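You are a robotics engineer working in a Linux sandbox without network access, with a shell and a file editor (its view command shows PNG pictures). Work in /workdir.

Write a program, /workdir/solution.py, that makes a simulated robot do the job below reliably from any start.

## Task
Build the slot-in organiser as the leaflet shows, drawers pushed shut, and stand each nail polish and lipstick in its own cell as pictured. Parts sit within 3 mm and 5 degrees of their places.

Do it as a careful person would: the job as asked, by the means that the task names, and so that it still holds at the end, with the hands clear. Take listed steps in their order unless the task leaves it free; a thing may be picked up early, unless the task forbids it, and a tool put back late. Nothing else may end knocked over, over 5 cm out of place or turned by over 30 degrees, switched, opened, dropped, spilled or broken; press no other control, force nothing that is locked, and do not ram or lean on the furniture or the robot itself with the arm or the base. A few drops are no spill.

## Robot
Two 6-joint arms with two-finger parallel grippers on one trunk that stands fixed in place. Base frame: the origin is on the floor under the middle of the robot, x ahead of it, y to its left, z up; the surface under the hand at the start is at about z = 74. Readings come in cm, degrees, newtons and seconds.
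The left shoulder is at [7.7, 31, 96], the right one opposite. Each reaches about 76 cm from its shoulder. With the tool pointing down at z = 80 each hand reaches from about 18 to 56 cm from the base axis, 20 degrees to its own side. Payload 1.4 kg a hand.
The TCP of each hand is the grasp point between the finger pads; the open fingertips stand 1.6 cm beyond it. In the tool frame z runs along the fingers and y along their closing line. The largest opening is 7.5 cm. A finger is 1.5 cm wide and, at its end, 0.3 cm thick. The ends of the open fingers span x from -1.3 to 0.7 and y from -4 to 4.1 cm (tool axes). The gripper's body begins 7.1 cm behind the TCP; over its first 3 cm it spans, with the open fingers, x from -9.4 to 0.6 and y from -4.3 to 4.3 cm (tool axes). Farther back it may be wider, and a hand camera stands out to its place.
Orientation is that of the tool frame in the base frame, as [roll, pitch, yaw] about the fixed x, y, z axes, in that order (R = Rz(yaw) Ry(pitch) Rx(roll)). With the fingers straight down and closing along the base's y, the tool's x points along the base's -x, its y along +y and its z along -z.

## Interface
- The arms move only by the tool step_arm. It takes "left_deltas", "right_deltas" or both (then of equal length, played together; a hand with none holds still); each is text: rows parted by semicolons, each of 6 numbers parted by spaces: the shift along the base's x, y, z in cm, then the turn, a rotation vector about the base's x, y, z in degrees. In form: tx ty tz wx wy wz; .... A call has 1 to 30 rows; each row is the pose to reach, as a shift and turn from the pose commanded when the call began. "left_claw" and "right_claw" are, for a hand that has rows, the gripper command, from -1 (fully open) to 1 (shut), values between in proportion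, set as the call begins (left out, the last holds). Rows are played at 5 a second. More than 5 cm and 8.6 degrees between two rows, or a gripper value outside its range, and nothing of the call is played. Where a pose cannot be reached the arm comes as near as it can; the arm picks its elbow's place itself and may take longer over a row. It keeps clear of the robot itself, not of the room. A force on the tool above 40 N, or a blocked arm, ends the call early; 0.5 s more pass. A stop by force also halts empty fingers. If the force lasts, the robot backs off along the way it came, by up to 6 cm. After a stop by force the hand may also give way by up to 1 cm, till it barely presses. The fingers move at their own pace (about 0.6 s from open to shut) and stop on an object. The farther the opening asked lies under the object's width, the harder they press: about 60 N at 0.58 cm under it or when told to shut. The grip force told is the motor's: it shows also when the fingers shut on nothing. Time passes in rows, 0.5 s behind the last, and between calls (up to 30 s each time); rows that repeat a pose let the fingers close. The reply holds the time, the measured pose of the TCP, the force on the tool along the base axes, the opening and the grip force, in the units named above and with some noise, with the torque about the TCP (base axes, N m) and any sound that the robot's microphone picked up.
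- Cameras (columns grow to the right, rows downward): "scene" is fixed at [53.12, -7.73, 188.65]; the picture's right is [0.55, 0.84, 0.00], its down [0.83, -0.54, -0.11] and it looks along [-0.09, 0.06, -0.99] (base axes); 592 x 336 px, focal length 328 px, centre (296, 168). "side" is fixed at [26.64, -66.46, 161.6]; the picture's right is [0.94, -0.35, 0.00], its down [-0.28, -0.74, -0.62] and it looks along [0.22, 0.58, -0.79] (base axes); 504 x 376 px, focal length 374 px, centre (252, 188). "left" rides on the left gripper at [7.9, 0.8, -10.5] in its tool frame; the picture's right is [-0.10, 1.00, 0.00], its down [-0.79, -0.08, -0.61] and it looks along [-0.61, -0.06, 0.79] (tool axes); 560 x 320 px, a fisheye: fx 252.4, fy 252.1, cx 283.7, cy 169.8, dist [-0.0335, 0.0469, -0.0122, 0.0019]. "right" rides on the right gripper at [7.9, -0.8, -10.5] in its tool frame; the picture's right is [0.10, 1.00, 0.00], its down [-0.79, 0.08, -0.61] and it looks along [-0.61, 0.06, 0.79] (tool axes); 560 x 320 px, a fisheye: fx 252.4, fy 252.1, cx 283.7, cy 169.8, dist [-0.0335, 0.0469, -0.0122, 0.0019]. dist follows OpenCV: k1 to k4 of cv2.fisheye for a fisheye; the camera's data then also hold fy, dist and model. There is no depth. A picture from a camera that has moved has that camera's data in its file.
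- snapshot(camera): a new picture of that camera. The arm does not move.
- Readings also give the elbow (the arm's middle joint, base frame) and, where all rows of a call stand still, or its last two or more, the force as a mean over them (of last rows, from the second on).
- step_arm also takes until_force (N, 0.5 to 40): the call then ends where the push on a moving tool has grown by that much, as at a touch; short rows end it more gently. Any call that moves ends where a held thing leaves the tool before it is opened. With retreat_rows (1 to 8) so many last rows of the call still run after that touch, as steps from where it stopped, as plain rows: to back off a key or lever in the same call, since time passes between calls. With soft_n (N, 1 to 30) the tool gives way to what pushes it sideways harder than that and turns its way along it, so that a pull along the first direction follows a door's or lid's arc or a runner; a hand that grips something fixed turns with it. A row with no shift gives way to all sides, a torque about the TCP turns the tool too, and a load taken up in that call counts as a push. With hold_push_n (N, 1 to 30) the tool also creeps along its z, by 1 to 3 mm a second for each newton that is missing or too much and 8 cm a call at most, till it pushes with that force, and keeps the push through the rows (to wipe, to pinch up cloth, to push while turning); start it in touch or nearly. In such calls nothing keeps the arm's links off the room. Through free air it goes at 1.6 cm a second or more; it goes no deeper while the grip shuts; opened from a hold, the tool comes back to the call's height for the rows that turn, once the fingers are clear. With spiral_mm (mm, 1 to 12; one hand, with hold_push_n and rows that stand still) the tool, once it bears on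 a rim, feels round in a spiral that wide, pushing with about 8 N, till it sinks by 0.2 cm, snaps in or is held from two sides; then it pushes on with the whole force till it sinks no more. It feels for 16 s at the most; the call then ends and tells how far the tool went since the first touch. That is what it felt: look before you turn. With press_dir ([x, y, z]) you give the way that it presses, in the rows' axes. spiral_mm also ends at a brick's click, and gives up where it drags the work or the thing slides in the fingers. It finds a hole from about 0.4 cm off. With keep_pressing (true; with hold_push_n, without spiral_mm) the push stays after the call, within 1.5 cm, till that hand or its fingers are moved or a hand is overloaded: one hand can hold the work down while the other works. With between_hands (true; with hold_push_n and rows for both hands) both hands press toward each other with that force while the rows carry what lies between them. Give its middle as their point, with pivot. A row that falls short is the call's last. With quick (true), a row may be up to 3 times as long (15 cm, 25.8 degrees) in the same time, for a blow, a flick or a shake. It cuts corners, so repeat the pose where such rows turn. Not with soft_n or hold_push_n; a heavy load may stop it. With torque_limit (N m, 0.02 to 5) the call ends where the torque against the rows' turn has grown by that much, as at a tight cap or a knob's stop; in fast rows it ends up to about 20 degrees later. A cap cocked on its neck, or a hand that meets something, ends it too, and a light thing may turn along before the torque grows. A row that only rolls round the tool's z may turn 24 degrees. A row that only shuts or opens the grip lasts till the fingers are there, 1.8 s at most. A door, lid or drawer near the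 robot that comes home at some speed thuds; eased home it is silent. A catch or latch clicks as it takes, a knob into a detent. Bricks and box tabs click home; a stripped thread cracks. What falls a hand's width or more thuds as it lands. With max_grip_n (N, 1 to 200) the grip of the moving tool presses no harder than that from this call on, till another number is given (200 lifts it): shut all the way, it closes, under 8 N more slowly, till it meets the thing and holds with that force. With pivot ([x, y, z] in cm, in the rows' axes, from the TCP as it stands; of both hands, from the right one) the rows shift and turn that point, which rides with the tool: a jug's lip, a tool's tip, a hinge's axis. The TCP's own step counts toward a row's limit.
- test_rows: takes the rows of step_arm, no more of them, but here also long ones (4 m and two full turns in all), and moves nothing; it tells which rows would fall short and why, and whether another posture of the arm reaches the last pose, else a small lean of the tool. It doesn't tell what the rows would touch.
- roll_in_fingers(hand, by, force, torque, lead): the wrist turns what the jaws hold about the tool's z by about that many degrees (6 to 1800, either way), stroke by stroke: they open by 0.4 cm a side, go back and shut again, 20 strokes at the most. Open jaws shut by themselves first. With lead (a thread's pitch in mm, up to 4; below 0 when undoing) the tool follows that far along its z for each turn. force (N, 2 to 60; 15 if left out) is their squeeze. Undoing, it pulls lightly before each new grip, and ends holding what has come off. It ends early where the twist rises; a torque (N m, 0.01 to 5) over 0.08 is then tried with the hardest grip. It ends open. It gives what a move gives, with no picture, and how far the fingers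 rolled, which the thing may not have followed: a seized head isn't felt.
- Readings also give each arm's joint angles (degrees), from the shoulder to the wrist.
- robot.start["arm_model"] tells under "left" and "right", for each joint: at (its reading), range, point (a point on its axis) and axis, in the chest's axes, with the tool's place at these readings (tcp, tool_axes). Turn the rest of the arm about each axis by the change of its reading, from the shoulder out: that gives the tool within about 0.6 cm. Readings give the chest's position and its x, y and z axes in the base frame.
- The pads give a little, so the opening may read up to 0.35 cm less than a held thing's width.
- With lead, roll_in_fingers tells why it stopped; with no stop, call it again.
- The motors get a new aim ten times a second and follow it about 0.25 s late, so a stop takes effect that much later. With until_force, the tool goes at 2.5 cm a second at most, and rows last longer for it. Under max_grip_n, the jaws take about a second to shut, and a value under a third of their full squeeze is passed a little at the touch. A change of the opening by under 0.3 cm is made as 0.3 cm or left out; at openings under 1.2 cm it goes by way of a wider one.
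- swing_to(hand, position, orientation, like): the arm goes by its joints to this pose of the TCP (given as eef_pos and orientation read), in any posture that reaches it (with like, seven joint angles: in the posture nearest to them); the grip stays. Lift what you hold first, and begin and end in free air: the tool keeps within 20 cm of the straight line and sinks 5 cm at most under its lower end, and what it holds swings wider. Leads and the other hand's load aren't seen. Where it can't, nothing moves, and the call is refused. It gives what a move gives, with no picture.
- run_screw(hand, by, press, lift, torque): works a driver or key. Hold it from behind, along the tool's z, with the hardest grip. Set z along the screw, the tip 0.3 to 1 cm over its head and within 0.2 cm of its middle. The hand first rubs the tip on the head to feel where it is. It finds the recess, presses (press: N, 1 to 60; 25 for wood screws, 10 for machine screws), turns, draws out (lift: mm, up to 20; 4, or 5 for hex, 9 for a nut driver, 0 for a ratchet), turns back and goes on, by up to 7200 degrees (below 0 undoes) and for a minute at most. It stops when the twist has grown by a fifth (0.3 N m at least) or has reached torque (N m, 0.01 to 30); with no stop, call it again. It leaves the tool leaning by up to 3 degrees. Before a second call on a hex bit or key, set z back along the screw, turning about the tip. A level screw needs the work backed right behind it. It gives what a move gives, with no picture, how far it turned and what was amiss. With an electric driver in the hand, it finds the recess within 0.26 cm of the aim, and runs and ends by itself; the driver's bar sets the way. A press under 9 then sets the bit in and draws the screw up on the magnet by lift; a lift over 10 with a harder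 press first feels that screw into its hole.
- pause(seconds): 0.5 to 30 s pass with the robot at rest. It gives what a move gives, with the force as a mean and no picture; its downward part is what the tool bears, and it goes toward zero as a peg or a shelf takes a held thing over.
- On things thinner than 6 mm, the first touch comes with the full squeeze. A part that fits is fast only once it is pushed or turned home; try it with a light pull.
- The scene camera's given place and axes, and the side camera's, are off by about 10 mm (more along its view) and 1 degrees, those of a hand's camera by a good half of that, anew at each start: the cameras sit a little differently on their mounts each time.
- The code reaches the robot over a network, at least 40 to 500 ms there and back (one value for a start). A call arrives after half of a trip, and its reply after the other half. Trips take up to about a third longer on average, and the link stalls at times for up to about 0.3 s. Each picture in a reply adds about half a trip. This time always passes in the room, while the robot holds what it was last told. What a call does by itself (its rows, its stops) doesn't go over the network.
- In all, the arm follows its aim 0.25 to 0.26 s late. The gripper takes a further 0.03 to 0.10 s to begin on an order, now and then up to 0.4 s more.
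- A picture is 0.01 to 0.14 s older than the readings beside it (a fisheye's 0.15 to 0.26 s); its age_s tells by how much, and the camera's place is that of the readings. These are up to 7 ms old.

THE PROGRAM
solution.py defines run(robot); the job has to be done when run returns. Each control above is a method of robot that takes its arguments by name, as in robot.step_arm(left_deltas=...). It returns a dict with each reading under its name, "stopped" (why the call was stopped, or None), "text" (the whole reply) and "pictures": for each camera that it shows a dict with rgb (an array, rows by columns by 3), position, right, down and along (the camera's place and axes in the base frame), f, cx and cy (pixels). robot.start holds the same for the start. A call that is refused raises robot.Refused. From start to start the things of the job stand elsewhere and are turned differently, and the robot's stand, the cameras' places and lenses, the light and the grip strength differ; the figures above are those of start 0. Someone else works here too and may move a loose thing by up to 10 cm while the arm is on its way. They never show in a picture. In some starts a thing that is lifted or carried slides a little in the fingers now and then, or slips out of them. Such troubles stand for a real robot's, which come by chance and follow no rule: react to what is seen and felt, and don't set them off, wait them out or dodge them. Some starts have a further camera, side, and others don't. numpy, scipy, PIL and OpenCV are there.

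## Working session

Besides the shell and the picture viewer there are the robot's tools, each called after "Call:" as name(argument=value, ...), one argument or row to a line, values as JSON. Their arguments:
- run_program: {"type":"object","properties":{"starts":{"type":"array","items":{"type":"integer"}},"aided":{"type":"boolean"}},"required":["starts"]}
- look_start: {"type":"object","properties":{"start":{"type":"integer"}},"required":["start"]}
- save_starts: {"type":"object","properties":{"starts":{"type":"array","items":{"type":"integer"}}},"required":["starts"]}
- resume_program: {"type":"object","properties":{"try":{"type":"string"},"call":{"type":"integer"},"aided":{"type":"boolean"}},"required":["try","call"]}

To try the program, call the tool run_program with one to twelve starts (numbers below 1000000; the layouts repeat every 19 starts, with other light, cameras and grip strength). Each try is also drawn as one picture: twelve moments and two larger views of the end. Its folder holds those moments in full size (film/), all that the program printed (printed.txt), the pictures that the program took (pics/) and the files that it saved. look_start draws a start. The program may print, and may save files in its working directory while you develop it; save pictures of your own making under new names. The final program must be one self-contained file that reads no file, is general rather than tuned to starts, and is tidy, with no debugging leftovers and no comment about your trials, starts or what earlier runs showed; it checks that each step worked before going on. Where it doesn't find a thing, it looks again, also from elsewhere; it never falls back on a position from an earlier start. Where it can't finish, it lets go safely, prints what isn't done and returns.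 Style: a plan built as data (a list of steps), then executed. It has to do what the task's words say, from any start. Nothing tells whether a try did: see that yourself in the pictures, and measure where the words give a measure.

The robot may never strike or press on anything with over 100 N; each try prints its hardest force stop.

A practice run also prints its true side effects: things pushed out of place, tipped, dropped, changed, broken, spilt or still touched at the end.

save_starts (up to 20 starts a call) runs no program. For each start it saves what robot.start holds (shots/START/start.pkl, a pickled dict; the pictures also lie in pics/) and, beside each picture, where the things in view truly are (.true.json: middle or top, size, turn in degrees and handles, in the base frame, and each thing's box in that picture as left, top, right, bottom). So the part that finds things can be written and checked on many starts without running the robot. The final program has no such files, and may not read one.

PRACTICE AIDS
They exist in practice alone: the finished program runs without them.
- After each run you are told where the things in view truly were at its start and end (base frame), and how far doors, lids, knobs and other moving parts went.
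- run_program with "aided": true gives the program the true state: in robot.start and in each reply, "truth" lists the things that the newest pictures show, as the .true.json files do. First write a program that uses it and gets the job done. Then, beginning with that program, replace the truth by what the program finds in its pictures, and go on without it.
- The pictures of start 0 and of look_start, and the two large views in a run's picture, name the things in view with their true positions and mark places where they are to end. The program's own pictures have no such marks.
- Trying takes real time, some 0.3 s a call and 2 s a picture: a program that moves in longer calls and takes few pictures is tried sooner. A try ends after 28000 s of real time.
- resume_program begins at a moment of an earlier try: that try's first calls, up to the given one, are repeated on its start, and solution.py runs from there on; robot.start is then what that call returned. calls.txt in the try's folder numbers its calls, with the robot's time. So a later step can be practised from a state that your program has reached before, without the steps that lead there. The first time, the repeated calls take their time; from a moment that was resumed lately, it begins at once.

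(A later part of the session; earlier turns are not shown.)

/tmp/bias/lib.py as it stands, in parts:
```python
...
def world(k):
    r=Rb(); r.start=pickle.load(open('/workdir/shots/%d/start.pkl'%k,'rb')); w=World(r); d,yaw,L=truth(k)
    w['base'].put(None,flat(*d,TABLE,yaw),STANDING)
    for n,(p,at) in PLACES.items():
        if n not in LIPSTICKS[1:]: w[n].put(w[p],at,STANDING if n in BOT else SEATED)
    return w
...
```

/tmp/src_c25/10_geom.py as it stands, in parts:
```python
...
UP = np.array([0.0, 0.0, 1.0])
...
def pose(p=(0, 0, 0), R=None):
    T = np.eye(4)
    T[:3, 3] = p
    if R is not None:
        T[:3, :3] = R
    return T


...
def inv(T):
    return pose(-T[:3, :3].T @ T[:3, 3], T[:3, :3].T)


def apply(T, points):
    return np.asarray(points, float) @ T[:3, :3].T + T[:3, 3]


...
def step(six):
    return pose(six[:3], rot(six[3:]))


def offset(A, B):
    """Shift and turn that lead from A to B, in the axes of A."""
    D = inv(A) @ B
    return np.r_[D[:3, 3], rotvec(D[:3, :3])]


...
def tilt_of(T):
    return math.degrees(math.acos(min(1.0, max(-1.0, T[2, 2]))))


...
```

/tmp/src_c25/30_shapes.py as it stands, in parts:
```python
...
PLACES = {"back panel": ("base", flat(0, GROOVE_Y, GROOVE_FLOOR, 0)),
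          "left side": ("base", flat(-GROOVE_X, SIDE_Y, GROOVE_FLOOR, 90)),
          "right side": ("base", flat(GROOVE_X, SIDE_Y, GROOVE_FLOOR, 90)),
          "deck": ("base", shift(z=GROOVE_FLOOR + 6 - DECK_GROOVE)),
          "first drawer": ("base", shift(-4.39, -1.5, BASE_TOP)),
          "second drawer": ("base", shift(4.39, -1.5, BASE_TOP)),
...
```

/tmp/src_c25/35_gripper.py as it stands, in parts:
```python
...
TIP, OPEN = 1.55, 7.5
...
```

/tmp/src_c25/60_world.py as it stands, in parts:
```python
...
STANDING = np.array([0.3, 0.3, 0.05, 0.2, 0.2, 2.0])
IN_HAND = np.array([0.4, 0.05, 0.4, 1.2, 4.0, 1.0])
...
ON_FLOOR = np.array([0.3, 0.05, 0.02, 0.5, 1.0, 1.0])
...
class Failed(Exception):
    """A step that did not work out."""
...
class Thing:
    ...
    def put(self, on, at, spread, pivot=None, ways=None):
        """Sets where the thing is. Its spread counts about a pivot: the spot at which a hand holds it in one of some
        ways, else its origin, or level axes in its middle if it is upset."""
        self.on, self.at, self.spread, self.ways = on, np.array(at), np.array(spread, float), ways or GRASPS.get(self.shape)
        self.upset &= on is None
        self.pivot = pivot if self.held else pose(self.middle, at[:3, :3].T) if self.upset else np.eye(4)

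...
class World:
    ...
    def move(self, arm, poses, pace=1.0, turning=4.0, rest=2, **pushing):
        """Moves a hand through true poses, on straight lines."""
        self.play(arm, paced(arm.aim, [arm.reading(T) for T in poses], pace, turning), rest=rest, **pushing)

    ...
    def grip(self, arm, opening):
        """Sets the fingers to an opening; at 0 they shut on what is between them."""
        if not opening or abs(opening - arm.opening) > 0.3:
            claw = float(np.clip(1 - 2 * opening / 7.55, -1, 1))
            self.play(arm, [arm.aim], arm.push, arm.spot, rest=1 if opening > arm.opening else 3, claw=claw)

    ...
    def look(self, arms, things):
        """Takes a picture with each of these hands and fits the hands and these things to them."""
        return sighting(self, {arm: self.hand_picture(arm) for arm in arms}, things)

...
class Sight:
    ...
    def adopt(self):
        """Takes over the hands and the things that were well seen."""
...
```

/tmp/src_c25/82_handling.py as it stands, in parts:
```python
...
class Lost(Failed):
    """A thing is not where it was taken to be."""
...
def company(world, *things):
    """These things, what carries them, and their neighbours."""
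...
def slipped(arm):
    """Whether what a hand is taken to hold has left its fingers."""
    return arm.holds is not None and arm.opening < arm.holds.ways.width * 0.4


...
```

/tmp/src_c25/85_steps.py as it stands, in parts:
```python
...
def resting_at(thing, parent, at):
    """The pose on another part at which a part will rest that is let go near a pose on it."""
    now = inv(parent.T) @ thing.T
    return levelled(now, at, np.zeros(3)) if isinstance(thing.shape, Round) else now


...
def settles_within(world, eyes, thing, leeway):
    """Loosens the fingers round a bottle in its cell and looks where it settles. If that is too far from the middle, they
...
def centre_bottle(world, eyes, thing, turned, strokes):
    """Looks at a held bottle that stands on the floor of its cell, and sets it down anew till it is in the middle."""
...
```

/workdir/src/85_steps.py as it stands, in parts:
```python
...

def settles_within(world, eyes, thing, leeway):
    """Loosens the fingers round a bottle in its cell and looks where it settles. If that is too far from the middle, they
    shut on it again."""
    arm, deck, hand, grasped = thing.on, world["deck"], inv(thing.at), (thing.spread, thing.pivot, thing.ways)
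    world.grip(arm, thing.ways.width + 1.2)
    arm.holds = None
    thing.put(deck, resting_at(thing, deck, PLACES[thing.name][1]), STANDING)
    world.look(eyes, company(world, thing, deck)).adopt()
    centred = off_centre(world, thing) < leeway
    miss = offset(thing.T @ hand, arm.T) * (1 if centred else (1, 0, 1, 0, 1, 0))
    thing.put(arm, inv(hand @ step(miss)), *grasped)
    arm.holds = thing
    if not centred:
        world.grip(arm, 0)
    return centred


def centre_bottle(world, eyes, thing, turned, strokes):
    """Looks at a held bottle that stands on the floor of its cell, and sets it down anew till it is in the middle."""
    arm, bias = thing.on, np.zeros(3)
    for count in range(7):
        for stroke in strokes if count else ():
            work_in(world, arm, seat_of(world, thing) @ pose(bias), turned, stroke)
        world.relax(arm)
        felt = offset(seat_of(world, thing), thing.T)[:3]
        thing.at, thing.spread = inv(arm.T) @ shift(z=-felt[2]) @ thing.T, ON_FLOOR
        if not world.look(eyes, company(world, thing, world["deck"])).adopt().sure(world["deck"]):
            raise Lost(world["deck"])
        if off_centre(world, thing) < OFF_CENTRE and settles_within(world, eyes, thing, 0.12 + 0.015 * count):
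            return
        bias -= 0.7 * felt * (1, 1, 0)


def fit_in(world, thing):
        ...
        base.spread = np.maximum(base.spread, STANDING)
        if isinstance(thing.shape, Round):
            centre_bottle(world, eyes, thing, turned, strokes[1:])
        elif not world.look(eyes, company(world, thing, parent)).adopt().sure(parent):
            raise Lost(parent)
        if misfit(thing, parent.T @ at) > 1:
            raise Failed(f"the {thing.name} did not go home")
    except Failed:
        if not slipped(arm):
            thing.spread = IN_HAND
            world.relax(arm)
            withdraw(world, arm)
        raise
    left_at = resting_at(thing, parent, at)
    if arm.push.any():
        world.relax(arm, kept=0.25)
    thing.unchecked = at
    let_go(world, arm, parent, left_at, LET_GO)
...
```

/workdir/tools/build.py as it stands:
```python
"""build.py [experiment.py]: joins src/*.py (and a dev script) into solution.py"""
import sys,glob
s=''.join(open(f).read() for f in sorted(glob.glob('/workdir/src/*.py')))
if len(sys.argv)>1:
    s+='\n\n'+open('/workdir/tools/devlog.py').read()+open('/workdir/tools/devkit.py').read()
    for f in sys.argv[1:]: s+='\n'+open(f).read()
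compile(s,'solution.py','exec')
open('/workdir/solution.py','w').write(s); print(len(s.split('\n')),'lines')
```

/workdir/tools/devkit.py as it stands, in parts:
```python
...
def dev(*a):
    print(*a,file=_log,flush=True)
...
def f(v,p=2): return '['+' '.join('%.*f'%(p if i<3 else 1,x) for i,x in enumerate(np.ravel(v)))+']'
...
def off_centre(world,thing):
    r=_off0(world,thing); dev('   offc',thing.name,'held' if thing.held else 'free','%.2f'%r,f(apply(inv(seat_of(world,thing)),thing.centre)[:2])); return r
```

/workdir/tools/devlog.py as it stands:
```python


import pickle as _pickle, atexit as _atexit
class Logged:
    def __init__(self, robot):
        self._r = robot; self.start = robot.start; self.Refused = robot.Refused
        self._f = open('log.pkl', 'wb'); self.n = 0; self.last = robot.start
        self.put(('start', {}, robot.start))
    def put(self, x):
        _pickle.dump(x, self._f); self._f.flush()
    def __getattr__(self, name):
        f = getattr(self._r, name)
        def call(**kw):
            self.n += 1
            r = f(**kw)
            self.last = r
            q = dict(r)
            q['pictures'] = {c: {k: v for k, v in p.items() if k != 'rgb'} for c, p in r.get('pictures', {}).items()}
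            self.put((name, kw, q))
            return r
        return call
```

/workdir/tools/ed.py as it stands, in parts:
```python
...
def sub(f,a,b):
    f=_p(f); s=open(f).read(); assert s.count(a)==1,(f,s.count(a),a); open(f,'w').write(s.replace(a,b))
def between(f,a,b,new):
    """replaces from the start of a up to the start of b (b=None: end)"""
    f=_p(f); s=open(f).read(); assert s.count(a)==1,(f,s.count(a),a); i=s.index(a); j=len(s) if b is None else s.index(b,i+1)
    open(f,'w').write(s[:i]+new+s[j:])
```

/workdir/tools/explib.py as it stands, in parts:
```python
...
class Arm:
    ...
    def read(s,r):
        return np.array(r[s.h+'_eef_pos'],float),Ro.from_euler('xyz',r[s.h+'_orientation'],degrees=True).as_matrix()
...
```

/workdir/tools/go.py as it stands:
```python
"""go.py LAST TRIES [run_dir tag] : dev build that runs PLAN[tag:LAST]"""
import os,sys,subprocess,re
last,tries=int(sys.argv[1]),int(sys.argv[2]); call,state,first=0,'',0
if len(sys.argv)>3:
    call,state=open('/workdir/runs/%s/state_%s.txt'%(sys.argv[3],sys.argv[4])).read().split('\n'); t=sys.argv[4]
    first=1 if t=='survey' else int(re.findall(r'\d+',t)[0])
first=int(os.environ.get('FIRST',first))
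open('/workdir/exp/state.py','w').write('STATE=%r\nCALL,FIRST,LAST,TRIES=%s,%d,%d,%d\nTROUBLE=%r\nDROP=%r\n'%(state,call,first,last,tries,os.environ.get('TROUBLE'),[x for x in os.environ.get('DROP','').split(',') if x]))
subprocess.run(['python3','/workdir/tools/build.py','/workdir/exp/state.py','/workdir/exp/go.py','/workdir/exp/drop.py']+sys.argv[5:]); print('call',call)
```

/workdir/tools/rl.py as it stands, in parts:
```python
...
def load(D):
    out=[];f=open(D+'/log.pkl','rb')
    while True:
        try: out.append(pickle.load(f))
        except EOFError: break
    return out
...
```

```bash
cd /workdir; ls runs/070_start254/pics | grep png | sort -n | awk -F_ '$1>=780' | tr '\n' ' ' | cut -c1-2500; echo; cat runs/070_start254/pics/999_left.json | head -30; grep -c snapshot runs/070_start254/calls.txt
```

```text
786_left.png 787_right.png 789_left.png 790_right.png 792_left.png 793_right.png 799_left.png 800_right.png 802_left.png 803_right.png 809_left.png 810_right.png 815_left.png 816_right.png 818_left.png 819_right.png 825_left.png 826_right.png 831_left.png 832_right.png 836_right.png 837_left.png 840_left.png 841_right.png 843_left.png 844_right.png 850_left.png 851_right.png 856_left.png 857_right.png 859_left.png 860_right.png 866_left.png 867_right.png 872_left.png 873_right.png 878_left.png 879_right.png 884_left.png 885_right.png 890_left.png 891_right.png 892_right.png 893_left.png 897_right.png 901_left.png 902_left.png 905_left.png 908_left.png 914_left.png 915_right.png 917_left.png 918_right.png 923_left.png 924_right.png 926_left.png 927_right.png 933_left.png 934_right.png 936_left.png 937_right.png 944_left.png 945_right.png 947_left.png 948_right.png 954_left.png 955_right.png 960_left.png 961_right.png 963_left.png 964_right.png 966_left.png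 967_right.png 970_right.png 973_right.png 981_right.png 982_left.png 984_right.png 985_left.png 991_right.png 992_left.png 994_right.png 995_left.png 997_right.png 998_left.png 999_left.png 1000_right.png 1001_left.png 1002_right.png 1003_left.png 1005_right.png 

{"position": [50.21, 13.1, 104.17], "right": [0.4609, -0.4514, 0.7641], "down": [-0.771, 0.2228, 0.5966], "along": [-0.4395, -0.8641, -0.2454], "f": 252.4, "cx": 283.7, "cy": 169.8, "fy": 252.1, "dist": [-0.0335, 0.0469, -0.0122, 0.0019], "model": "fisheye", "age_s": 0.191}351
```

```bash
cd /workdir; cat > /tmp/seq.py <<'EOF'
import sys,glob,os,json,re
import numpy as np
from PIL import Image, ImageDraw
run,lo,hi,cam,out=sys.argv[1],int(sys.argv[2]),int(sys.argv[3]),sys.argv[4],sys.argv[5]
P=np.array([float(x) for x in sys.argv[6].split(',')])
d='/workdir/runs/'+run
calls=[l.split() for l in open(d+'/calls.txt') if 'snapshot' in l]
pics=sorted((p for p in glob.glob(d+'/pics/*.png') if not os.path.basename(p).startswith('000')),key=lambda p:int(os.path.basename(p).split('_')[0]))
print(len(calls),len(pics))
tiles=[]
for c,p in zip(calls,pics):
    if lo<=int(c[0])<=hi and (cam=='all' or cam in p):
        j=json.load(open(p[:-3]+'json')); v=P-j['position']; x,y,z=[v@j[k] for k in('right','down','along')]
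        r=np.hypot(x,y); th=np.arctan2(r,z); u,w=j['cx']+j['f']*th*x/r,j['cy']+j['f']*th*y/r
        s=min(110,max(45,j['f']*8/np.linalg.norm(v)))
        t=Image.open(p).convert('RGB').crop((int(u-s),int(w-s),int(u+s),int(w+s))).resize((190,190),Image.LANCZOS)
        ImageDraw.Draw(t).text((3,3),c[0]+' '+os.path.basename(p).split('_')[1][:1],fill=(255,255,0)); tiles.append(t)
cols=8; M=Image.new('RGB',(190*cols,190*((len(tiles)+cols-1)//cols)))
for i,t in enumerate(tiles): M.paste(t,(190*(i%cols),190*(i//cols)))
M.save(out); print(len(tiles))
EOF
python3 /tmp/seq.py 070_start254 660 800 all v/seq.png 48,-9.5,86
```

```text
351 351
58
```

View /workdir/v/seq.png

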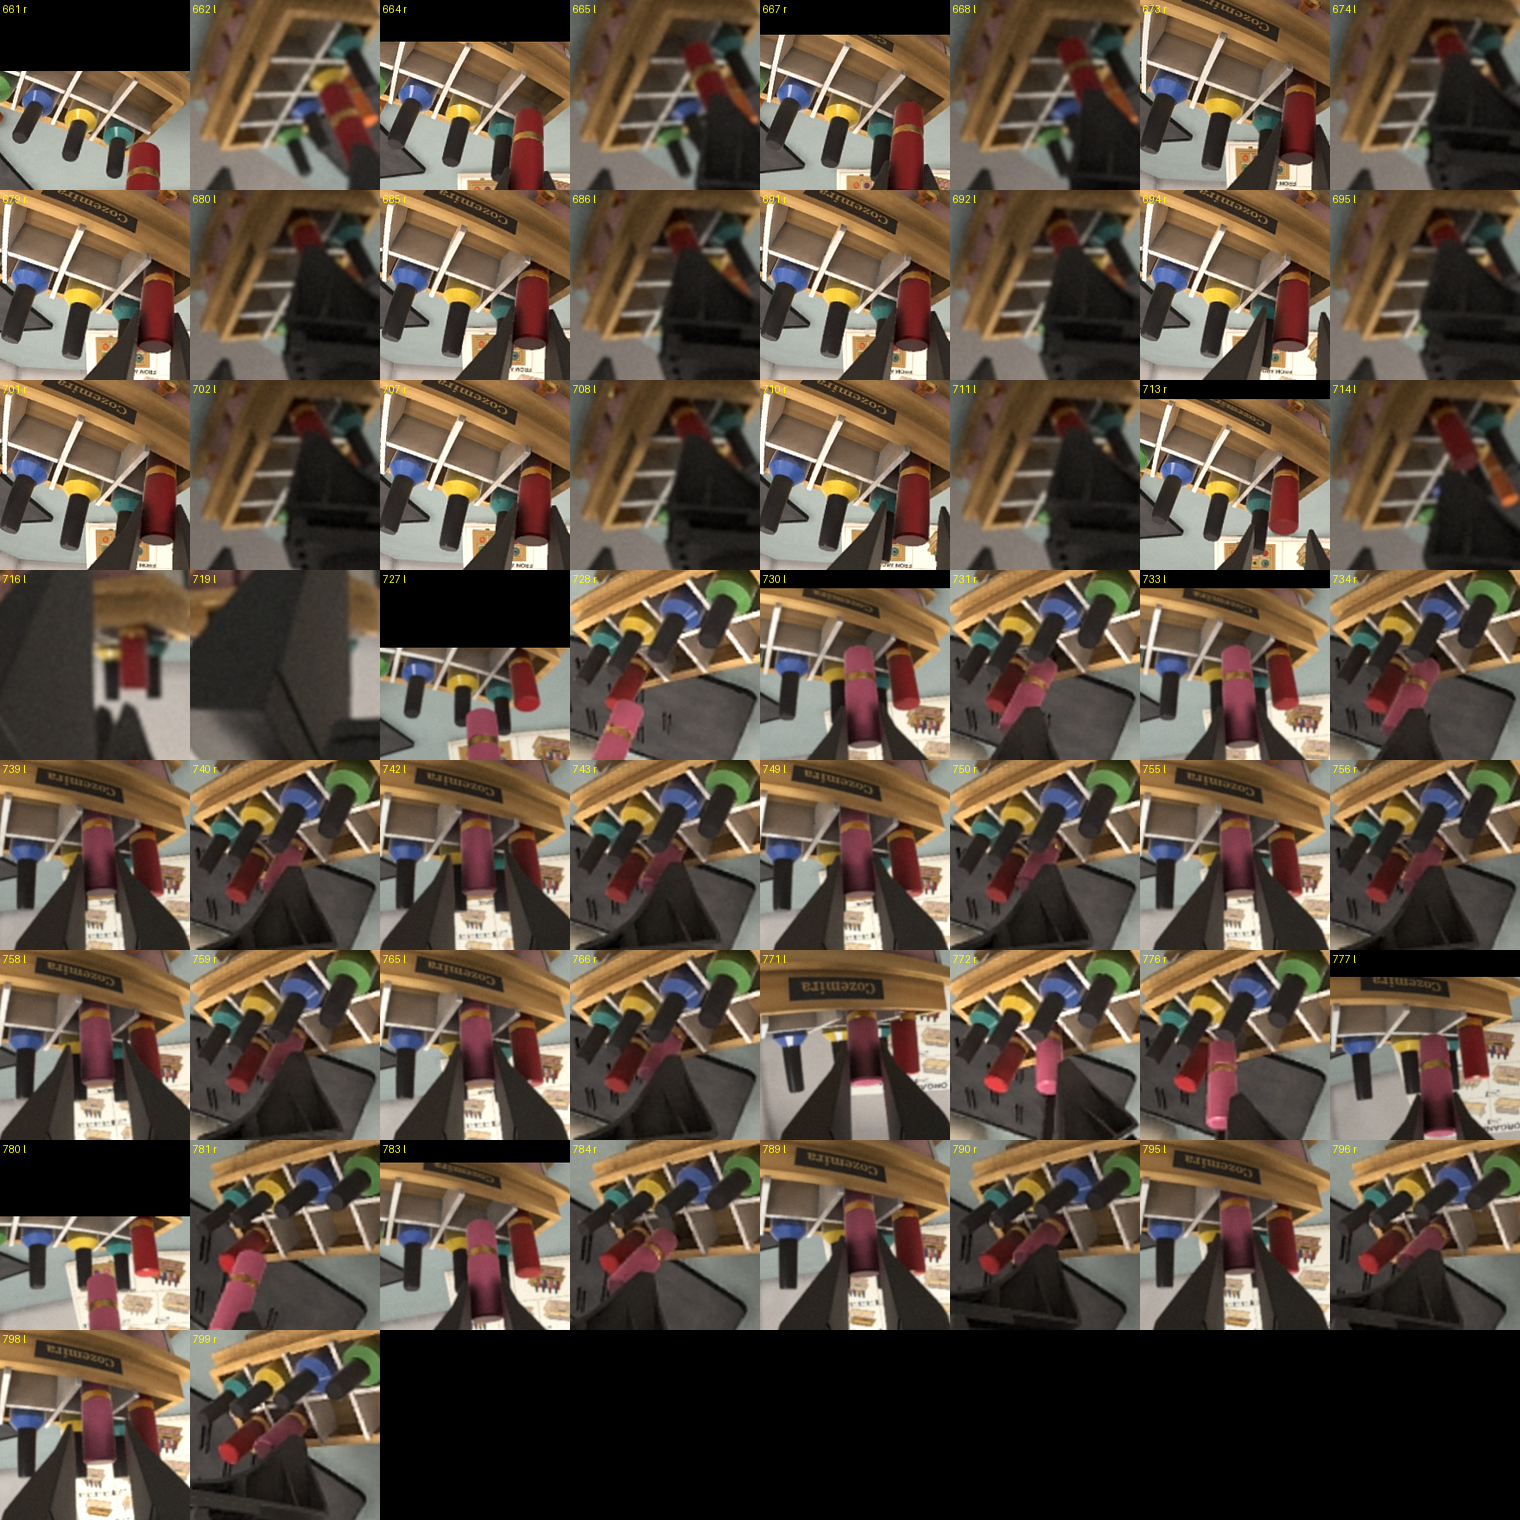

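```bash
cd /workdir; python3 /tmp/seq.py 070_start254 795 860 all v/seq.png 48,-9.5,86; awk '$1>783 && $1<870' runs/070_start254/calls.txt | awk '{printf "%s:%s:%s ", $1,$2,substr($4,1,2)}'; cat src/83_rescue.py | head -150
```

```text
351 351
25
784:1559.2:sn 785:1562.1:st 786:1564.2:st 787:1565.8:st 788:1567.1:st 789:1567.3:sn 790:1567.7:sn 791:1570.6:st 792:1572.7:st 793:1574.3:st 794:1575.6:st 795:1575.8:sn 796:1576.1:sn 797:1577.8:st 798:1578.0:sn 799:1578.3:sn 800:1580.6:st 801:1582.9:st 802:1585.1:st 803:1586.6:st 804:1587.9:st 805:1588.1:sn 806:1588.4:sn 807:1592.7:st 808:1594.8:st 809:1596.4:st 810:1597.7:st 811:1597.9:sn 812:1598.2:sn 813:1604.5:st 814:1606.6:st 815:1608.1:st 816:1609.4:st 817:1609.6:sn 818:1610.0:sn 819:1616.0:st 820:1618.1:st 821:1619.6:st 822:1620.9:st 823:1621.1:sn 824:1621.5:sn 825:1627.4:st 826:1629.5:st 827:1631.0:st 828:1632.4:st 829:1632.6:sn 830:1632.9:sn 831:1637.0:sn 832:1637.5:sn 833:1644.9:st 834:1647.8:st 835:1648.0:sn 836:1655.6:st 837:1661.8:st 838:1663.3:st 839:1663.5:sn 840:1665.7:sn 841:1672.0:st 842:1677.1:st 843:1677.3:sn 844:1679.2:st 845:1681.9:st 846:1682.1:sn 847:1685.0:st 848:1686.7:st 849:1689.1:st 850:1695.3:st 851:1699.3:st 852:1699.5:sn 853:1699.8:sn 854:1703.9:st 855:1704.1:sn 856:1704.4:sn 857:1707.3:st 858:1709.4:st 859:1710.9:st 860:1712.2:st 861:1712.4:sn 862:1712.8:sn 863:1717.6:st 864:1717.8:sn 865:1718.1:sn 866:1720.4:st 867:1722.7:st 868:1724.8:st 869:1726.3:st 

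# ----------------------------------------------------------------------------------------------
# Taking up what has fallen
# ----------------------------------------------------------------------------------------------

MEETINGS = np.vstack([shift(x, y, z) @ AIMS for x in (35, 43) for y in range(-20, 21, 8) for z in (87, 93, 100)])


def hand_at(T, hold):
    """Balls round the hand as it comes to take a thing that stands at T."""
    grip = T @ hold.take @ hold.ways.taken[hold.index, hold.slant]
    return np.vstack([moved(grip @ shift(z=-back), hand_balls(hold.ways.opening)) for back in (0, 3, 6)])


def awkward(world, thing):
    """Whether a thing has fallen, or stands where it can only be taken as if it had."""
    small = world.small()
    return thing.upset or (thing in small and not choose(world, thing, thing.T, LIFTED, small)
                           and bool(rescues(world, thing, thing.T, small)))


def promising(world, thing, holds):
    """The first of some holds from which a thing can be passed on to a grasp that serves at its place, or else the first."""
    return next((hold for hold in holds[:8] if hold.ways is GRASPS[thing.shape]
                 or shortest_relay(world, thing, hold.arm, hold.ways.held[hold.index], hold.ways.width)), holds[0])


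def take_up(world, thing):
    """Takes up a thing that lies in any way. What hinders that is moved first, or else the thing is drawn out."""
    for _ in range(4):
        holds = rescues(world, thing, thing.T)
        if holds:
            return pick(world, thing, promising(world, thing, holds))
        holds = rescues(world, thing, thing.T, world.small())
        if holds:
            clear(world, hand_at(thing.T, holds[0]), but=[thing])
        else:
            draw_out(world, thing)
    raise Failed(f"the {thing.name} cannot be taken up")


def slides(world, thing):
    """Free ways to slide a thing along and across itself, with one corner at most: the shifts at their steps."""
    along = unit(thing.T[:3, 2 if isinstance(thing.shape, Round) else 0] * (1, 1, 0))
    strides, but = 2.5 * np.array([along, np.cross(UP, along)]), [thing] + world.small()
    least = min(0.0, world.room(thing.T[None], thing.balls, but)[0]) - 0.25

    def onwards(way, stride):
        for _ in range(9):
            way = way + [way[-1] + stride]
            T = pose(way[-1]) @ thing.T
            if world.room(T[None], thing.balls, but)[0] < least or world.on_table(apply(T, thing.middle)) < 6:
                return
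            yield way

    for first, second in (strides, strides[::-1]):
        for way in [*onwards([np.zeros(3)], first), *onwards([np.zeros(3)], -first)]:
            yield from [way, *onwards(way, second), *onwards(way, -second)]


def draw_out(world, thing):
    """Presses the shut fingertips on a thing that lies and slides it to where it can be taken up."""
    top = pose(thing.centre + np.ptp(thing.shape.hull, axis=0).min() / 2 * UP)
    tips = np.array([grasp(top @ shift(z=0.65 * math.sin(lean * RAD)), yaw, side * lean)
                     for yaw in range(0, 360, 30) for lean in (0, 15, 30, 45) for side in (-1, 1)])
    plans = []
    for way in sorted(slides(world, thing), key=len):
        if len(plans) > 12:
            break
        holds = rescues(world, thing, pose(way[-1]) @ thing.T, world.small())
        poses = np.array([pose(at) @ tips for at in way])
        for arm in world.arms if holds else ():
            costs = crowding(world, strain(arm, poses, 2), shift(z=0.5) @ poses, 0.0, [thing] + world.small()).max(0)
            costs += 4 * (1 + tips[:, 2, 2]) + shyness(thing, inv(thing.T) @ tips)
            if np.isfinite(costs.min()):
                plans.append((holds[0].cost + costs.min() + 0.6 * len(way), arm, tips[costs.argmin()], way))
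    if not plans:
        raise Failed(f"the {thing.name} lies out of reach")
    _, arm, T, way = min(plans, key=lambda plan: plan[0])
    swept = np.vstack([moved(T, hand_balls(0.0)), moved(thing.T, thing.balls)])
    clear(world, np.vstack([moved(pose(at), swept) for at in way]), but=[thing])
    at, sinking = inv(thing.T) @ T, min(1.0, top[2, 3] - TABLE - 0.5)
    approach(world, arm, shift(z=5) @ T)
    behold(world, [arm], thing)
    world.grip(arm, 0)
    hover(world, arm, thing, inv(thing.T) @ shift(z=1.5) @ thing.T @ at, at)
    T = thing.T @ at
    world.move(arm, [T], 0.4, push=-4.5 * UP, spot=TIP * UP)
    thing.missed.append(at)
    world.lost.append(thing)
    for k in range(1, len(way)):
        world.move(arm, [pose(way[k] - sinking * k / len(way) * UP) @ T], 0.7, rest=0,
                   push=way[k] - way[k - 1] - 4.5 * UP, spot=TIP * UP)
    world.relax(arm)
    thing.put(None, pose((arm.T - T)[:3, 3]) @ thing.T, FALLEN)
    world.move(arm, [arm.within_reach(shift(z=4) @ arm.T)])
    locate(world, thing)
    world.lost.remove(thing)


def padded(opening):
    """Balls round a hand with half of the room that the robot keeps between its hands."""
    balls = hand_balls(opening)
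    return np.c_[balls[:, :3], balls[:, 3] + np.where(balls[:, 3] > 1.5, 2.75, 1.0)]


def handovers(world, thing, giver, grip, width, final):
    """Ways for the other hand to take over a thing from a grip, the best first; final ones serve at the thing's place,
    or let it be stood on the table."""
    taker, standard, seat, holds = world.other(giver), GRASPS[thing.shape], seat_of(world, thing), []
    first = moved(grip, padded(width + 0.6))
    for ways in [standard] + RESCUES[thing.shape] * (not final):
        grips, second = ways.turns[:, None] @ ways.held, padded(ways.opening)
        second = np.vstack([second, second - (0, 0, 4, 0)])
        gaps = np.array([[gaps_to_balls(moved(T, second), first).min() for T in row] for row in grips])
        take, give = np.full(gaps.shape + ways.slant_costs.shape[1:], np.inf), np.zeros(gaps.shape)
        take[..., take.shape[2] // 2] = np.where(gaps > -0.6, 3 * ramp(gaps, 1.5, -0.6) + shyness(thing, grips), np.inf)
        if final:
            give = crowding(world, giving(taker, ways, seat, courses(thing.shape)), seat @ grips, ways.width + 1.2, [thing])
            give = np.minimum(give, np.inf if thing.name in RAILS else 12)
        holds += few_cheapest(taker, ways, take, give, 3 + 2 * final)
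    return ranked(holds)


def meeting(world, thing, giver, grip, hold):
    """The pose at which a hand offers a thing in some grip to the other, or None."""
    taker, places = hold.arm, MEETINGS @ inv(hold.take @ hold.ways.held[hold.index])
    costs = sum(strain(arm, poses @ shift(z=-back), margin=1.5) for back in (0, 7)
                for arm, poses in ((giver, places @ grip), (taker, MEETINGS)))
    over_base = ramp(np.linalg.norm(MEETINGS[:, :2, 3] - world["base"].centre[:2], axis=1), 16, 8)
    costs += 0.08 * MEETINGS[:, 2, 3] + 2 * over_base + np.random.default_rng(thing.losses).uniform(0, 0.5, len(costs))
    for k in np.argsort(costs)[:min(600, np.isfinite(costs).sum())]:
        a = np.vstack([giver.balls(places[k] @ grip, OPEN / 2), moved(places[k], thing.balls)])
        b = np.vstack([taker.balls(MEETINGS[k] @ shift(z=-back), OPEN) for back in (0, 7)])
        links = min(gaps_to_balls(a[a[:, 3] > 4], b).min(), gaps_to_balls(b[b[:, 3] > 4], a).min())
        if links > 9.5 and world.gaps(np.vstack([a, b])).min() > CLEARANCE:
            return places[k] @ grip
    return None


def relay(world, thing, giver, grip, width, count):
    """The first of so many handovers that end in a final grasp: the new hold and the pose of the offer, or None."""
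    for hold in handovers(world, thing, giver, grip, width, count == 1):
        offer, then = meeting(world, thing, giver, grip, hold), hold.ways.held[hold.index]
        if offer is not None and (count == 1 or relay(world, thing, hold.arm, then, hold.ways.width, count - 1)):
            return hold, offer
    return None
```

View /workdir/v/seq.png

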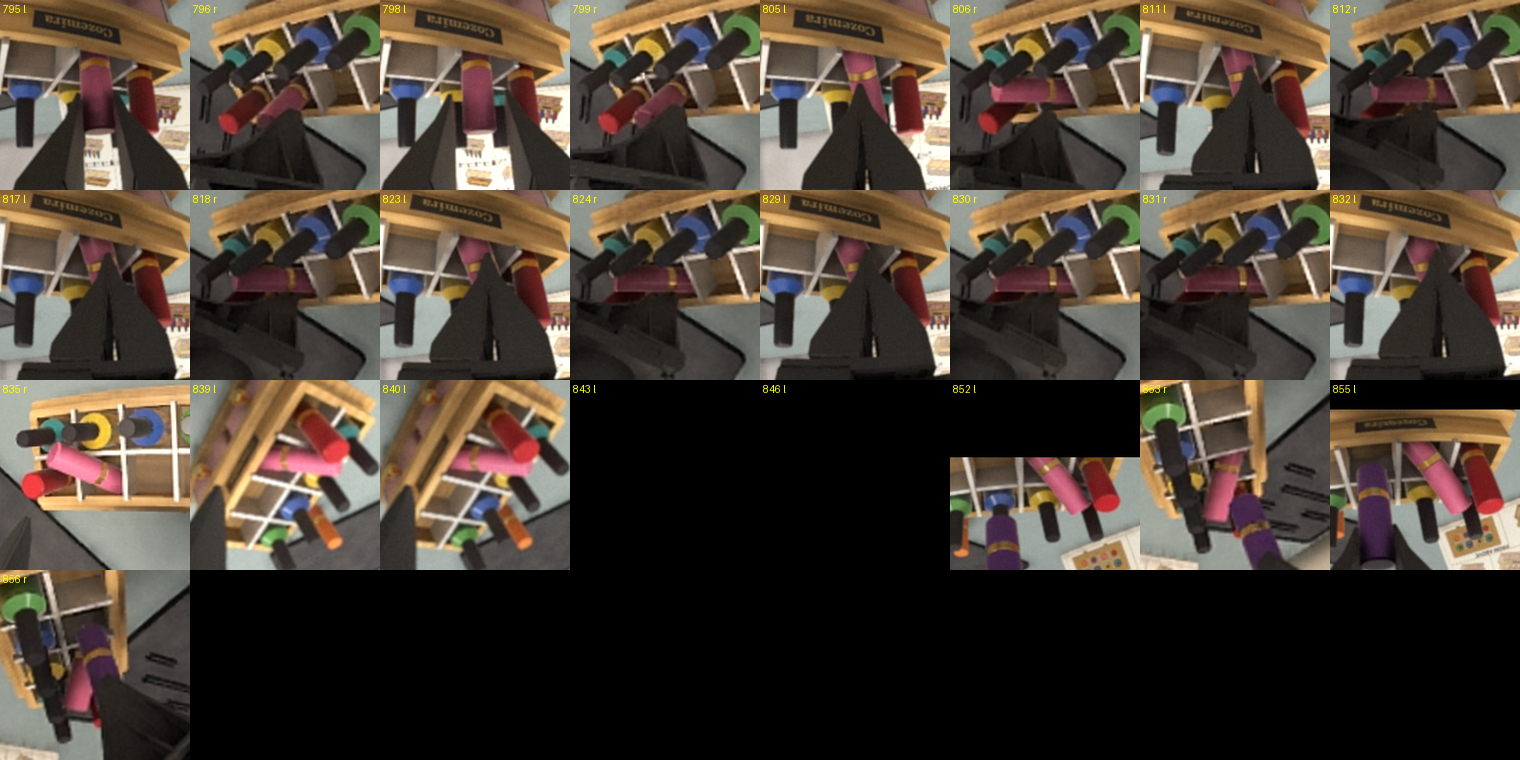

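```bash
cd /workdir; cat > /tmp/hp.py <<'EOF'
import glob,os,json
import numpy as np
from PIL import Image, ImageDraw
d='/workdir/runs/070_start254'
calls=[l.split() for l in open(d+'/calls.txt') if 'snapshot' in l]
pics=sorted((p for p in glob.glob(d+'/pics/*.png') if not os.path.basename(p).startswith('000')),key=lambda p:int(os.path.basename(p).split('_')[0]))
M=np.eye(4); M[:3,:3]=np.array([[-0.10,1,0],[-0.79,-0.08,-0.61],[-0.61,-0.06,0.79]]).T; M[:3,3]=[7.9,0.8,-10.5]
by={}
for c,p in zip(calls,pics):
    by[int(c[0])]=p
    if 725<=int(c[0])<=812 and 'left' in p:
        j=json.load(open(p[:-3]+'json')); C=np.eye(4); C[:3,:3]=np.array([j['right'],j['down'],j['along']]).T; C[:3,3]=j['position']
        T=C@np.linalg.inv(M); print(c[0],T[:3,3].round(2),'z',T[:3,2].round(2),'y',T[:3,1].round(2))
ks=[742,743,795,796,798,799]
O=Image.new('RGB',(1500,1000))
for i,k in enumerate(ks):
    im=Image.open(by[k]).convert('RGB'); box=(190,90,390,290) if 'left' in by[k] else (170,40,400,270)
    t=im.crop(box).resize((500,500),Image.LANCZOS); ImageDraw.Draw(t).text((3,3),str(k),fill=(255,255,0)); O.paste(t,(500*(i//2),500*(i%2)))
O.save('/workdir/v/seq.png')
EOF
python3 /tmp/hp.py; sed -n 1,95p src/70_grasp.py
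```

```text
727 [47.62 -9.24 97.1 ] z [ 0.59 -0.24 -0.77] y [ 0.33  0.94 -0.03]
730 [47.04 -9.2  91.61] z [ 0.55 -0.2  -0.81] y [ 0.33  0.94 -0.01]
733 [46.76 -9.26 91.72] z [ 0.56 -0.2  -0.81] y [ 0.33  0.94 -0.01]
739 [46.72 -9.16 88.17] z [ 0.57 -0.21 -0.8 ] y [ 0.33  0.94 -0.  ]
742 [46.71 -9.17 88.16] z [ 0.57 -0.21 -0.8 ] y [ 0.33  0.94 -0.  ]
749 [46.96 -9.37 88.22] z [ 0.57 -0.2  -0.8 ] y [0.33 0.94 0.01]
755 [46.66 -9.25 88.16] z [ 0.57 -0.21 -0.8 ] y [ 0.33  0.94 -0.  ]
758 [46.66 -9.25 88.19] z [ 0.57 -0.21 -0.8 ] y [ 0.33  0.94 -0.  ]
765 [46.73 -9.3  88.16] z [ 0.57 -0.2  -0.8 ] y [ 0.33  0.94 -0.  ]
771 [45.58 -8.38 87.48] z [ 0.83 -0.28 -0.49] y [0.33 0.94 0.03]
777 [45.54 -8.64 91.36] z [ 0.82 -0.26 -0.51] y [0.33 0.94 0.05]
780 [45.39 -8.77 95.45] z [ 0.81 -0.29 -0.52] y [ 0.33  0.94 -0.01]
783 [46.72 -9.02 91.86] z [ 0.62 -0.2  -0.76] y [0.32 0.94 0.01]
789 [46.9  -9.08 88.12] z [ 0.63 -0.22 -0.75] y [0.33 0.94 0.  ]
795 [46.3  -9.09 88.12] z [ 0.62 -0.22 -0.76] y [ 0.33  0.94 -0.  ]
798 [46.38 -9.04 88.13] z [ 0.62 -0.22 -0.76] y [ 0.33  0.94 -0.  ]
805 [46.57 -8.91 87.54] z [ 0.6  -0.21 -0.77] y [0.34 0.93 0.01]
811 [46.99 -8.34 86.74] z [ 0.4  -0.09 -0.91] y [0.33 0.94 0.06]


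# ----------------------------------------------------------------------------------------------
# Ways to hold each kind of part
# ----------------------------------------------------------------------------------------------


def grasp(at, yaw=0.0, lean=0.0, slant=0.0):
    """The tool's pose with the fingertips at a pose. At yaw 0 the fingers close along y; they lean in the plane
    of their pads and slant out of it."""
    return at @ turn(z=yaw) @ turn(x=slant) @ turn(y=lean) @ DOWN @ shift(z=-TIP)


def spot(point, facing=(0, 0, 0), cost=0.0):
    """A place for the fingertips, with its cost: the hand comes down along its z and closes along its y."""
    return pose(point, rot(facing)), cost


class Grasps:
    """The grasps of one kind of part at some spots; turns are those that leave the part alike. Fingers that slant turn
    the part as they shut, which may press its far edge down by no more than the dip. Grounded fingertips stand on
    their spot with their lowest corner."""

    def __init__(self, shape, spots, width, opening, slant=0, turns=(0,), ease=1.0, dip=np.inf, grounded=False, apart=5):
        self.width, self.opening = width, opening
        bulk, fingers = (hand_balls(opening)[(hand_balls(opening)[:, 3] > 1) == big] for big in (True, False))
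        rows = [(at @ shift(z=0.65 * grounded * abs(math.sin(lean * RAD))), flip, lean, cost + (lean / 18) ** 2)
                for at, cost in spots for flip in (0, 180)[:1 + (len(turns) < 3)] for lean in range(-40, 41, apart)]
        rows = [row for row in rows if gaps_to_boxes(moved(grasp(*row[:3]), bulk), np.eye(4), shape.boxes).min() > 0.6]
        slants = np.linspace(-slant, slant, 9 if slant else 1)
        self.spots, self.costs = np.array([row[0] for row in rows]), np.array([row[3] for row in rows])
        self.held = np.array([grasp(*row[:3]) for row in rows])
        self.taken = np.array([[grasp(*row[:3], angle) for angle in slants] for row in rows])
        gaps = [[gaps_to_boxes(moved(T, fingers), np.eye(4), shape.boxes).min() for T in row] for row in self.taken]
        dips = np.array([[-apply(T @ inv(held), corners(shape.hull))[:, 2].min() for T in row]
                         for held, row in zip(self.held, self.taken)])
        self.slant_costs = np.where(dips > dip, np.inf, (slants / 7) ** 2 / ease + 6 * ramp(np.array(gaps), 0.1, -0.4))
        self.turns = np.array([turn(z=angle) for angle in turns])


def along_top(xs, z):
    return [spot((x, 0, z), cost=0.15 * abs(x)) for x in xs]


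def flat_rescues(shape, xs, turns=(0,)):
    """A flat part is pinched across its height from either face, or by its faces from below or at an end."""
    length, thick, height = np.ptp(shape.hull, axis=0)
    edges = [spot((x, side * deep, height / 2), (90 * side, 0, 0), cost + 0.2 * (length / 2 - abs(x)))
             for x in xs for side in (-1, 1) for deep, cost in ((thick / 2, 1), (thick / 2 + 0.7, 0))]
    faces = [spot((x, 0, 1.1), (0, 180, 0)) for x in xs]
    faces += [spot((side * (length / 2 - 0.9), 0, height / 2), (0, 90 * side, 0)) for side in (-1, 1)]
    return [Grasps(shape, edges, height, min(OPEN, height + 1.6), 0, turns, grounded=True, apart=8),
            Grasps(shape, faces, thick, thick + 1.6, 12, turns, apart=10)]


def round_rescue(shape, heights, width, beyond):
    """A bottle is pinched from the side, with the fingertips a little beyond its axis."""
    spots = [spot((-side * beyond, 0, z), (0, 90 * side, 0)) for z in heights for side in (-1, 1)]
    return Grasps(shape, spots, width, width + 1.1, 0, range(0, 360, 10), grounded=True, apart=10)


# The base is held by the lip outside a groove, with one finger in that groove.
LIPS = [spot((x, 5.04, GROOVE_FLOOR), cost=0.1 * abs(x)) for x in (-6, 0, 6)]
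LIPS += [spot((x, y, GROOVE_FLOOR), (0, 0, 90), 0.6) for x in (-10.24, 10.24) for y in (-2.5, 1)]
BOTH_WAYS, ALL_ROUND = (0, 180), range(0, 360, 15)
GRASPS = {
    BACK: Grasps(BACK, along_top((-6, -3, 0, 3, 6), 4.0), 0.6, 3.0, 12, BOTH_WAYS),
    SIDE: Grasps(SIDE, along_top((-2.5, 0, 1.2), 4.0), 0.6, 3.0, 12),
    LONG: Grasps(LONG, along_top((-6.5, -2.2, 2.2, 6.5), 1.8), 0.4, 2.5, 12, BOTH_WAYS),
    SHORT: Grasps(SHORT, along_top((-2.1, 2.1), 1.9), 0.4, 2.5, 12, BOTH_WAYS),
    DECK: Grasps(DECK, [spot((x, -4.3, 1.7), cost=0.4 * abs(x)) for x in (-2.2, 0, 2.2)], 0.8, 3.2, 36, ease=6, dip=1.7),
    DRAWER: Grasps(DRAWER, [spot((0, -3.17, 3.15))], 0.3, 2.8, 24, ease=3, dip=1.7),
    BASE: Grasps(BASE, LIPS, 1.6, 2.4, 8, grounded=True),
    RACK: Grasps(RACK, [spot((0, RAILS["middle divider"][2], TRAY_FLOOR))], 1.4, 2.5, 16),
    **{SHAPES[name]: Grasps(SHAPES[name], along_top([0], 5.8), 1.48, 3.6, 0, ALL_ROUND) for name in POLISHES},
    **{SHAPES[name]: Grasps(SHAPES[name], along_top([0], 5.2), 2.2, 4.0, 0, ALL_ROUND) for name in LIPSTICKS}}

# Further grasps for parts that have fallen; they do not serve at the part's place.
RESCUES = {
    BACK: flat_rescues(BACK, (-7.5, -4, 0, 4, 7.5), BOTH_WAYS), SIDE: flat_rescues(SIDE, (-3.8, 2.2)),
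    LONG: flat_rescues(LONG, (-7.5, -2.2, 2.2, 7.5), BOTH_WAYS), SHORT: flat_rescues(SHORT, (-3.2, 3.2), BOTH_WAYS),
    DECK: [], DRAWER: [],
    **{SHAPES[name]: [round_rescue(SHAPES[name], [1.8], 3.06, 0.6), round_rescue(SHAPES[name], [6.4], 1.48, 0.6)]
       for name in POLISHES},
    **{SHAPES[name]: [round_rescue(SHAPES[name], [1.4, 5.6], 2.2, 0.6)] for name in LIPSTICKS}}

# How far a planned pose keeps from the limits of reach: if there is a choice, as a rule, and at a pinch.
AMPLE, SPARE, BARELY = 2.2, 0.7, 0.1

# A way to carry a part: the arm, the grasp, and the part's turn and the slant as it is taken and its turn as it is set.
Hold = collections.namedtuple("Hold", "cost arm ways index take slant give")


def strain(arm, poses, lift=0.0, margin=SPARE):
    """How much it costs an arm to be at true poses, and above them by a lift; infinite where it cannot."""
```

```bash
cd /workdir; cat > /tmp/e26.py <<'EOF'
exec(open('/workdir/tools/ed.py').read())
between('85_steps','def settles_within(','def centre_bottle(','''def settles_within(world, eyes, thing, leeway):
    """Loosens the fingers round a bottle in its cell and looks where it settles. If that is too far from the middle, they
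    go to their spot on it and shut again."""
    arm, deck, hand, pivot, ways = thing.on, world["deck"], inv(thing.at), thing.pivot, thing.ways
    world.grip(arm, ways.width + 1.2)
    arm.holds = None
    thing.put(deck, resting_at(thing, deck, PLACES[thing.name][1]), STANDING)
    world.look(eyes, company(world, thing, deck)).adopt()
    centred = off_centre(world, thing) < leeway
    if not centred:
        world.move(arm, [pose(apply(thing.T, pivot[:3, 3]) - apply(arm.T, TIP * UP)) @ arm.T], 0.3)
    miss = offset(thing.T @ hand, arm.T) * (1 if centred else (1, 0, 1, 0, 1, 0))
    thing.put(arm, inv(hand @ step(miss)), ON_FLOOR, pivot, ways)
    arm.holds = thing
    if not centred:
        world.grip(arm, 0)
    if slipped(arm):
        raise Failed(f"the fingers did not shut on the {thing.name}")
    return centred


''')
sub('85_steps','''            raise Lost(world["deck"])
        if off_centre(''','''            raise Lost(world["deck"])
        if slipped(arm) or tilt_of(thing.T) > 8:
            raise Failed(f"the {thing.name} has slid in the fingers")
        if off_centre(''')
sub('85_steps','''        if not slipped(arm):
            thing.spread = IN_HAND''','''        if arm.holds and not slipped(arm):
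            thing.spread = IN_HAND''')
EOF
python3 /tmp/e26.py; grep -n "def tilt_of" -A3 src/10_geom.py
cat >> tools/devkit.py <<'EOF'
_grip9=World.grip
def _grip8(self,arm,opening):
    x=arm.holds
    if x and isinstance(x.shape,Round): dev('   tips',opening,f(apply(inv(x.T@x.pivot)@arm.T,TIP*UP)),'tilt %.1f'%tilt_of(x.T))
    _grip9(self,arm,opening)
World.grip=_grip8
EOF
FIRST=19 python3 tools/go.py 21 9 063_start233 18
```

```text
112:def tilt_of(T):
113-    return math.degrees(math.acos(min(1.0, max(-1.0, T[2, 2]))))
114-
115-
3671 lines
call 427
```

Call:
resume_program(
  try="063_start233",
  call=427,
)

```text
start 233: the program ran to its end; ended at 1010 s after 107 calls; force stops 0; side effects: none; picture: runs/071_start233/film.png
truly, at the start (base frame, cm): organiser base middle [52.6, -8.7, 75.0], turned 80.0 degrees; back panel middle [63.7, 26.5, 77.5], turned -90.0 degrees; side panel middle [59.3, 32.8, 77.5], turned -90.0 degrees; side panel middle [59.3, 20.2, 77.5], turned -90.0 degrees; small drawer middle [49.2, -33.0, 76.7], turned -93.0 degrees; small drawer middle [49.2, -44.5, 76.7], turned 8.0 degrees; top deck middle [61.6, -39.7, 76.2], turned -93.0 degrees; long divider middle [54.9, 26.5, 76.0], turned -90.0 degrees; short divider middle [50.7, 32.5, 76.0], turned -90.0 degrees; short divider middle [50.7, 20.5, 76.0], turned -90.0 degrees; short divider middle [46.5, 26.5, 76.0], turned -90.0 degrees; teal nail polish middle [35.5, -29.2, 78.0], turned 152.0 degrees; yellow nail polish middle [40.7, -29.8, 78.5], turned -93.0 degrees; blue nail polish middle [40.0, -48.8, 78.5], turned -153.0 degrees; green nail polish middle [40.4, -35.6, 78.5], turned -93.0 degrees; red lipstick middle [37.9, 31.9, 78.2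], turned -134.0 degrees
truly, at the end (base frame, cm): organiser base middle [40.3, 0.4, 75.0], turned -90.0 degrees; back panel middle [44.0, 0.5, 77.8], turned -89.0 degrees; side panel middle [40.3, 9.4, 77.8], turned 0.0 degrees; side panel middle [40.4, -8.4, 77.8], turned 1.0 degrees; small drawer middle [38.7, -3.9, 77.8], turned -90.0 degrees; small drawer middle [38.7, 4.9, 77.8], turned -89.0 degrees; top deck middle [40.2, 0.5, 81.9], turned -89.0 degrees; long divider middle [40.2, 0.5, 82.7], turned -89.0 degrees; short divider middle [40.2, 4.9, 82.7], turned -179.0 degrees; short divider middle [40.3, -3.9, 82.7], turned 1.0 degrees; short divider middle [40.2, 0.5, 82.7], turned 1.0 degrees; teal nail polish middle [42.3, 7.2, 85.2], turned -132.0 degrees; yellow nail polish middle [42.3, 2.8, 85.2], turned 57.0 degrees; blue nail polish middle [40.0, -48.8, 78.5], turned -153.0 degrees; green nail polish middle [40.4, -35.6, 78.5], turned -93.0 degrees; red lipstick middle [36.8, 31.4, 78.2], turned -133.0 degrees
done to 21
```

```bash
cd /workdir; grep -E "^##|offc|misfit|FAILED|tips" runs/071_start233/dev.txt | cut -c1-110
```

```text
## 19 fit_in teal polish 0
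   offc teal polish held 0.16 [-0.07 -0.14]
   tips 2.6799999999999997 [-0.03 0.02 -0.20] tilt 0.9
   offc teal polish free 0.15 [-0.14 -0.05]
   tips 0 [-0.07 0.02 -0.13] tilt 0.2
   offc teal polish held 0.30 [-0.10 -0.28]
   offc teal polish held 0.21 [-0.20 -0.05]
   tips 2.6799999999999997 [-0.04 0.02 -0.06] tilt 0.9
   offc teal polish free 0.20 [-0.20 -0.03]
   tips 0 [-0.11 0.02 -0.03] tilt 0.6
   offc teal polish held 0.09 [-0.06 0.06]
   tips 2.6799999999999997 [-0.01 0.02 -0.02] tilt 0.7
   offc teal polish free 0.09 [-0.05 0.07]
   misfit 0.39 [0.09 -0.01 0.01 0.0 0.0 0.0]
   misfit 0.53 [0.12 -0.01 -0.02 0.0 -0.0 0.0]
## 20 fit_in yellow polish 0
   offc yellow polish held 0.15 [-0.07 -0.13]
   tips 2.6799999999999997 [0.07 0.02 -0.28] tilt 0.2
   offc yellow polish free 0.20 [-0.17 -0.11]
   tips 0 [0.08 0.01 -0.03] tilt 0.2
   offc yellow polish held 0.13 [-0.11 -0.07]
   tips 2.6799999999999997 [0.03 -0.00 0.03] tilt 0.5
   offc yellow polish free 0.17 [-0.09 -0.14]
   tips 0 [-0.09 -0.00 -0.06] tilt 0.6
   offc yellow polish held 0.12 [-0.10 0.06]
   tips 2.6799999999999997 [-0.09 0.01 -0.09] tilt 0.0
   offc yellow polish free 0.11 [-0.08 0.07]
   misfit 0.46 [0.09 -0.05 0.03 0.0 -0.0 0.1]
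   misfit 0.53 [0.12 -0.03 0.01 -0.0 -0.0 0.1]
```

```bash
cd /workdir; python3 tools/build.py; awk 'length>130{print FILENAME": "FNR": "length}' solution.py; grep -nE '\bopen\(|dev\(|pickle|truth|trial' solution.py; rm -rf /tmp/src_c25b; cp -r src /tmp/src_c25b; cp solution.py /tmp/final_c25b.py; diff /tmp/final_c25a.py solution.py
```

```text
3487 lines
3233,3235c3233,3235
<     shut on it again."""
<     arm, deck, hand, grasped = thing.on, world["deck"], inv(thing.at), (thing.spread, thing.pivot, thing.ways)
<     world.grip(arm, thing.ways.width + 1.2)
---
>     go to their spot on it and shut again."""
>     arm, deck, hand, pivot, ways = thing.on, world["deck"], inv(thing.at), thing.pivot, thing.ways
>     world.grip(arm, ways.width + 1.2)
3239a3240,3241
>     if not centred:
>         world.move(arm, [pose(apply(thing.T, pivot[:3, 3]) - apply(arm.T, TIP * UP)) @ arm.T], 0.3)
3241c3243
<     thing.put(arm, inv(hand @ step(miss)), *grasped)
---
>     thing.put(arm, inv(hand @ step(miss)), ON_FLOOR, pivot, ways)
3244a3247,3248
>     if slipped(arm):
>         raise Failed(f"the fingers did not shut on the {thing.name}")
3258a3263,3264
>         if slipped(arm) or tilt_of(thing.T) > 8:
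>             raise Failed(f"the {thing.name} has slid in the fingers")
3291c3297
<         if not slipped(arm):
---
>         if arm.holds and not slipped(arm):
```

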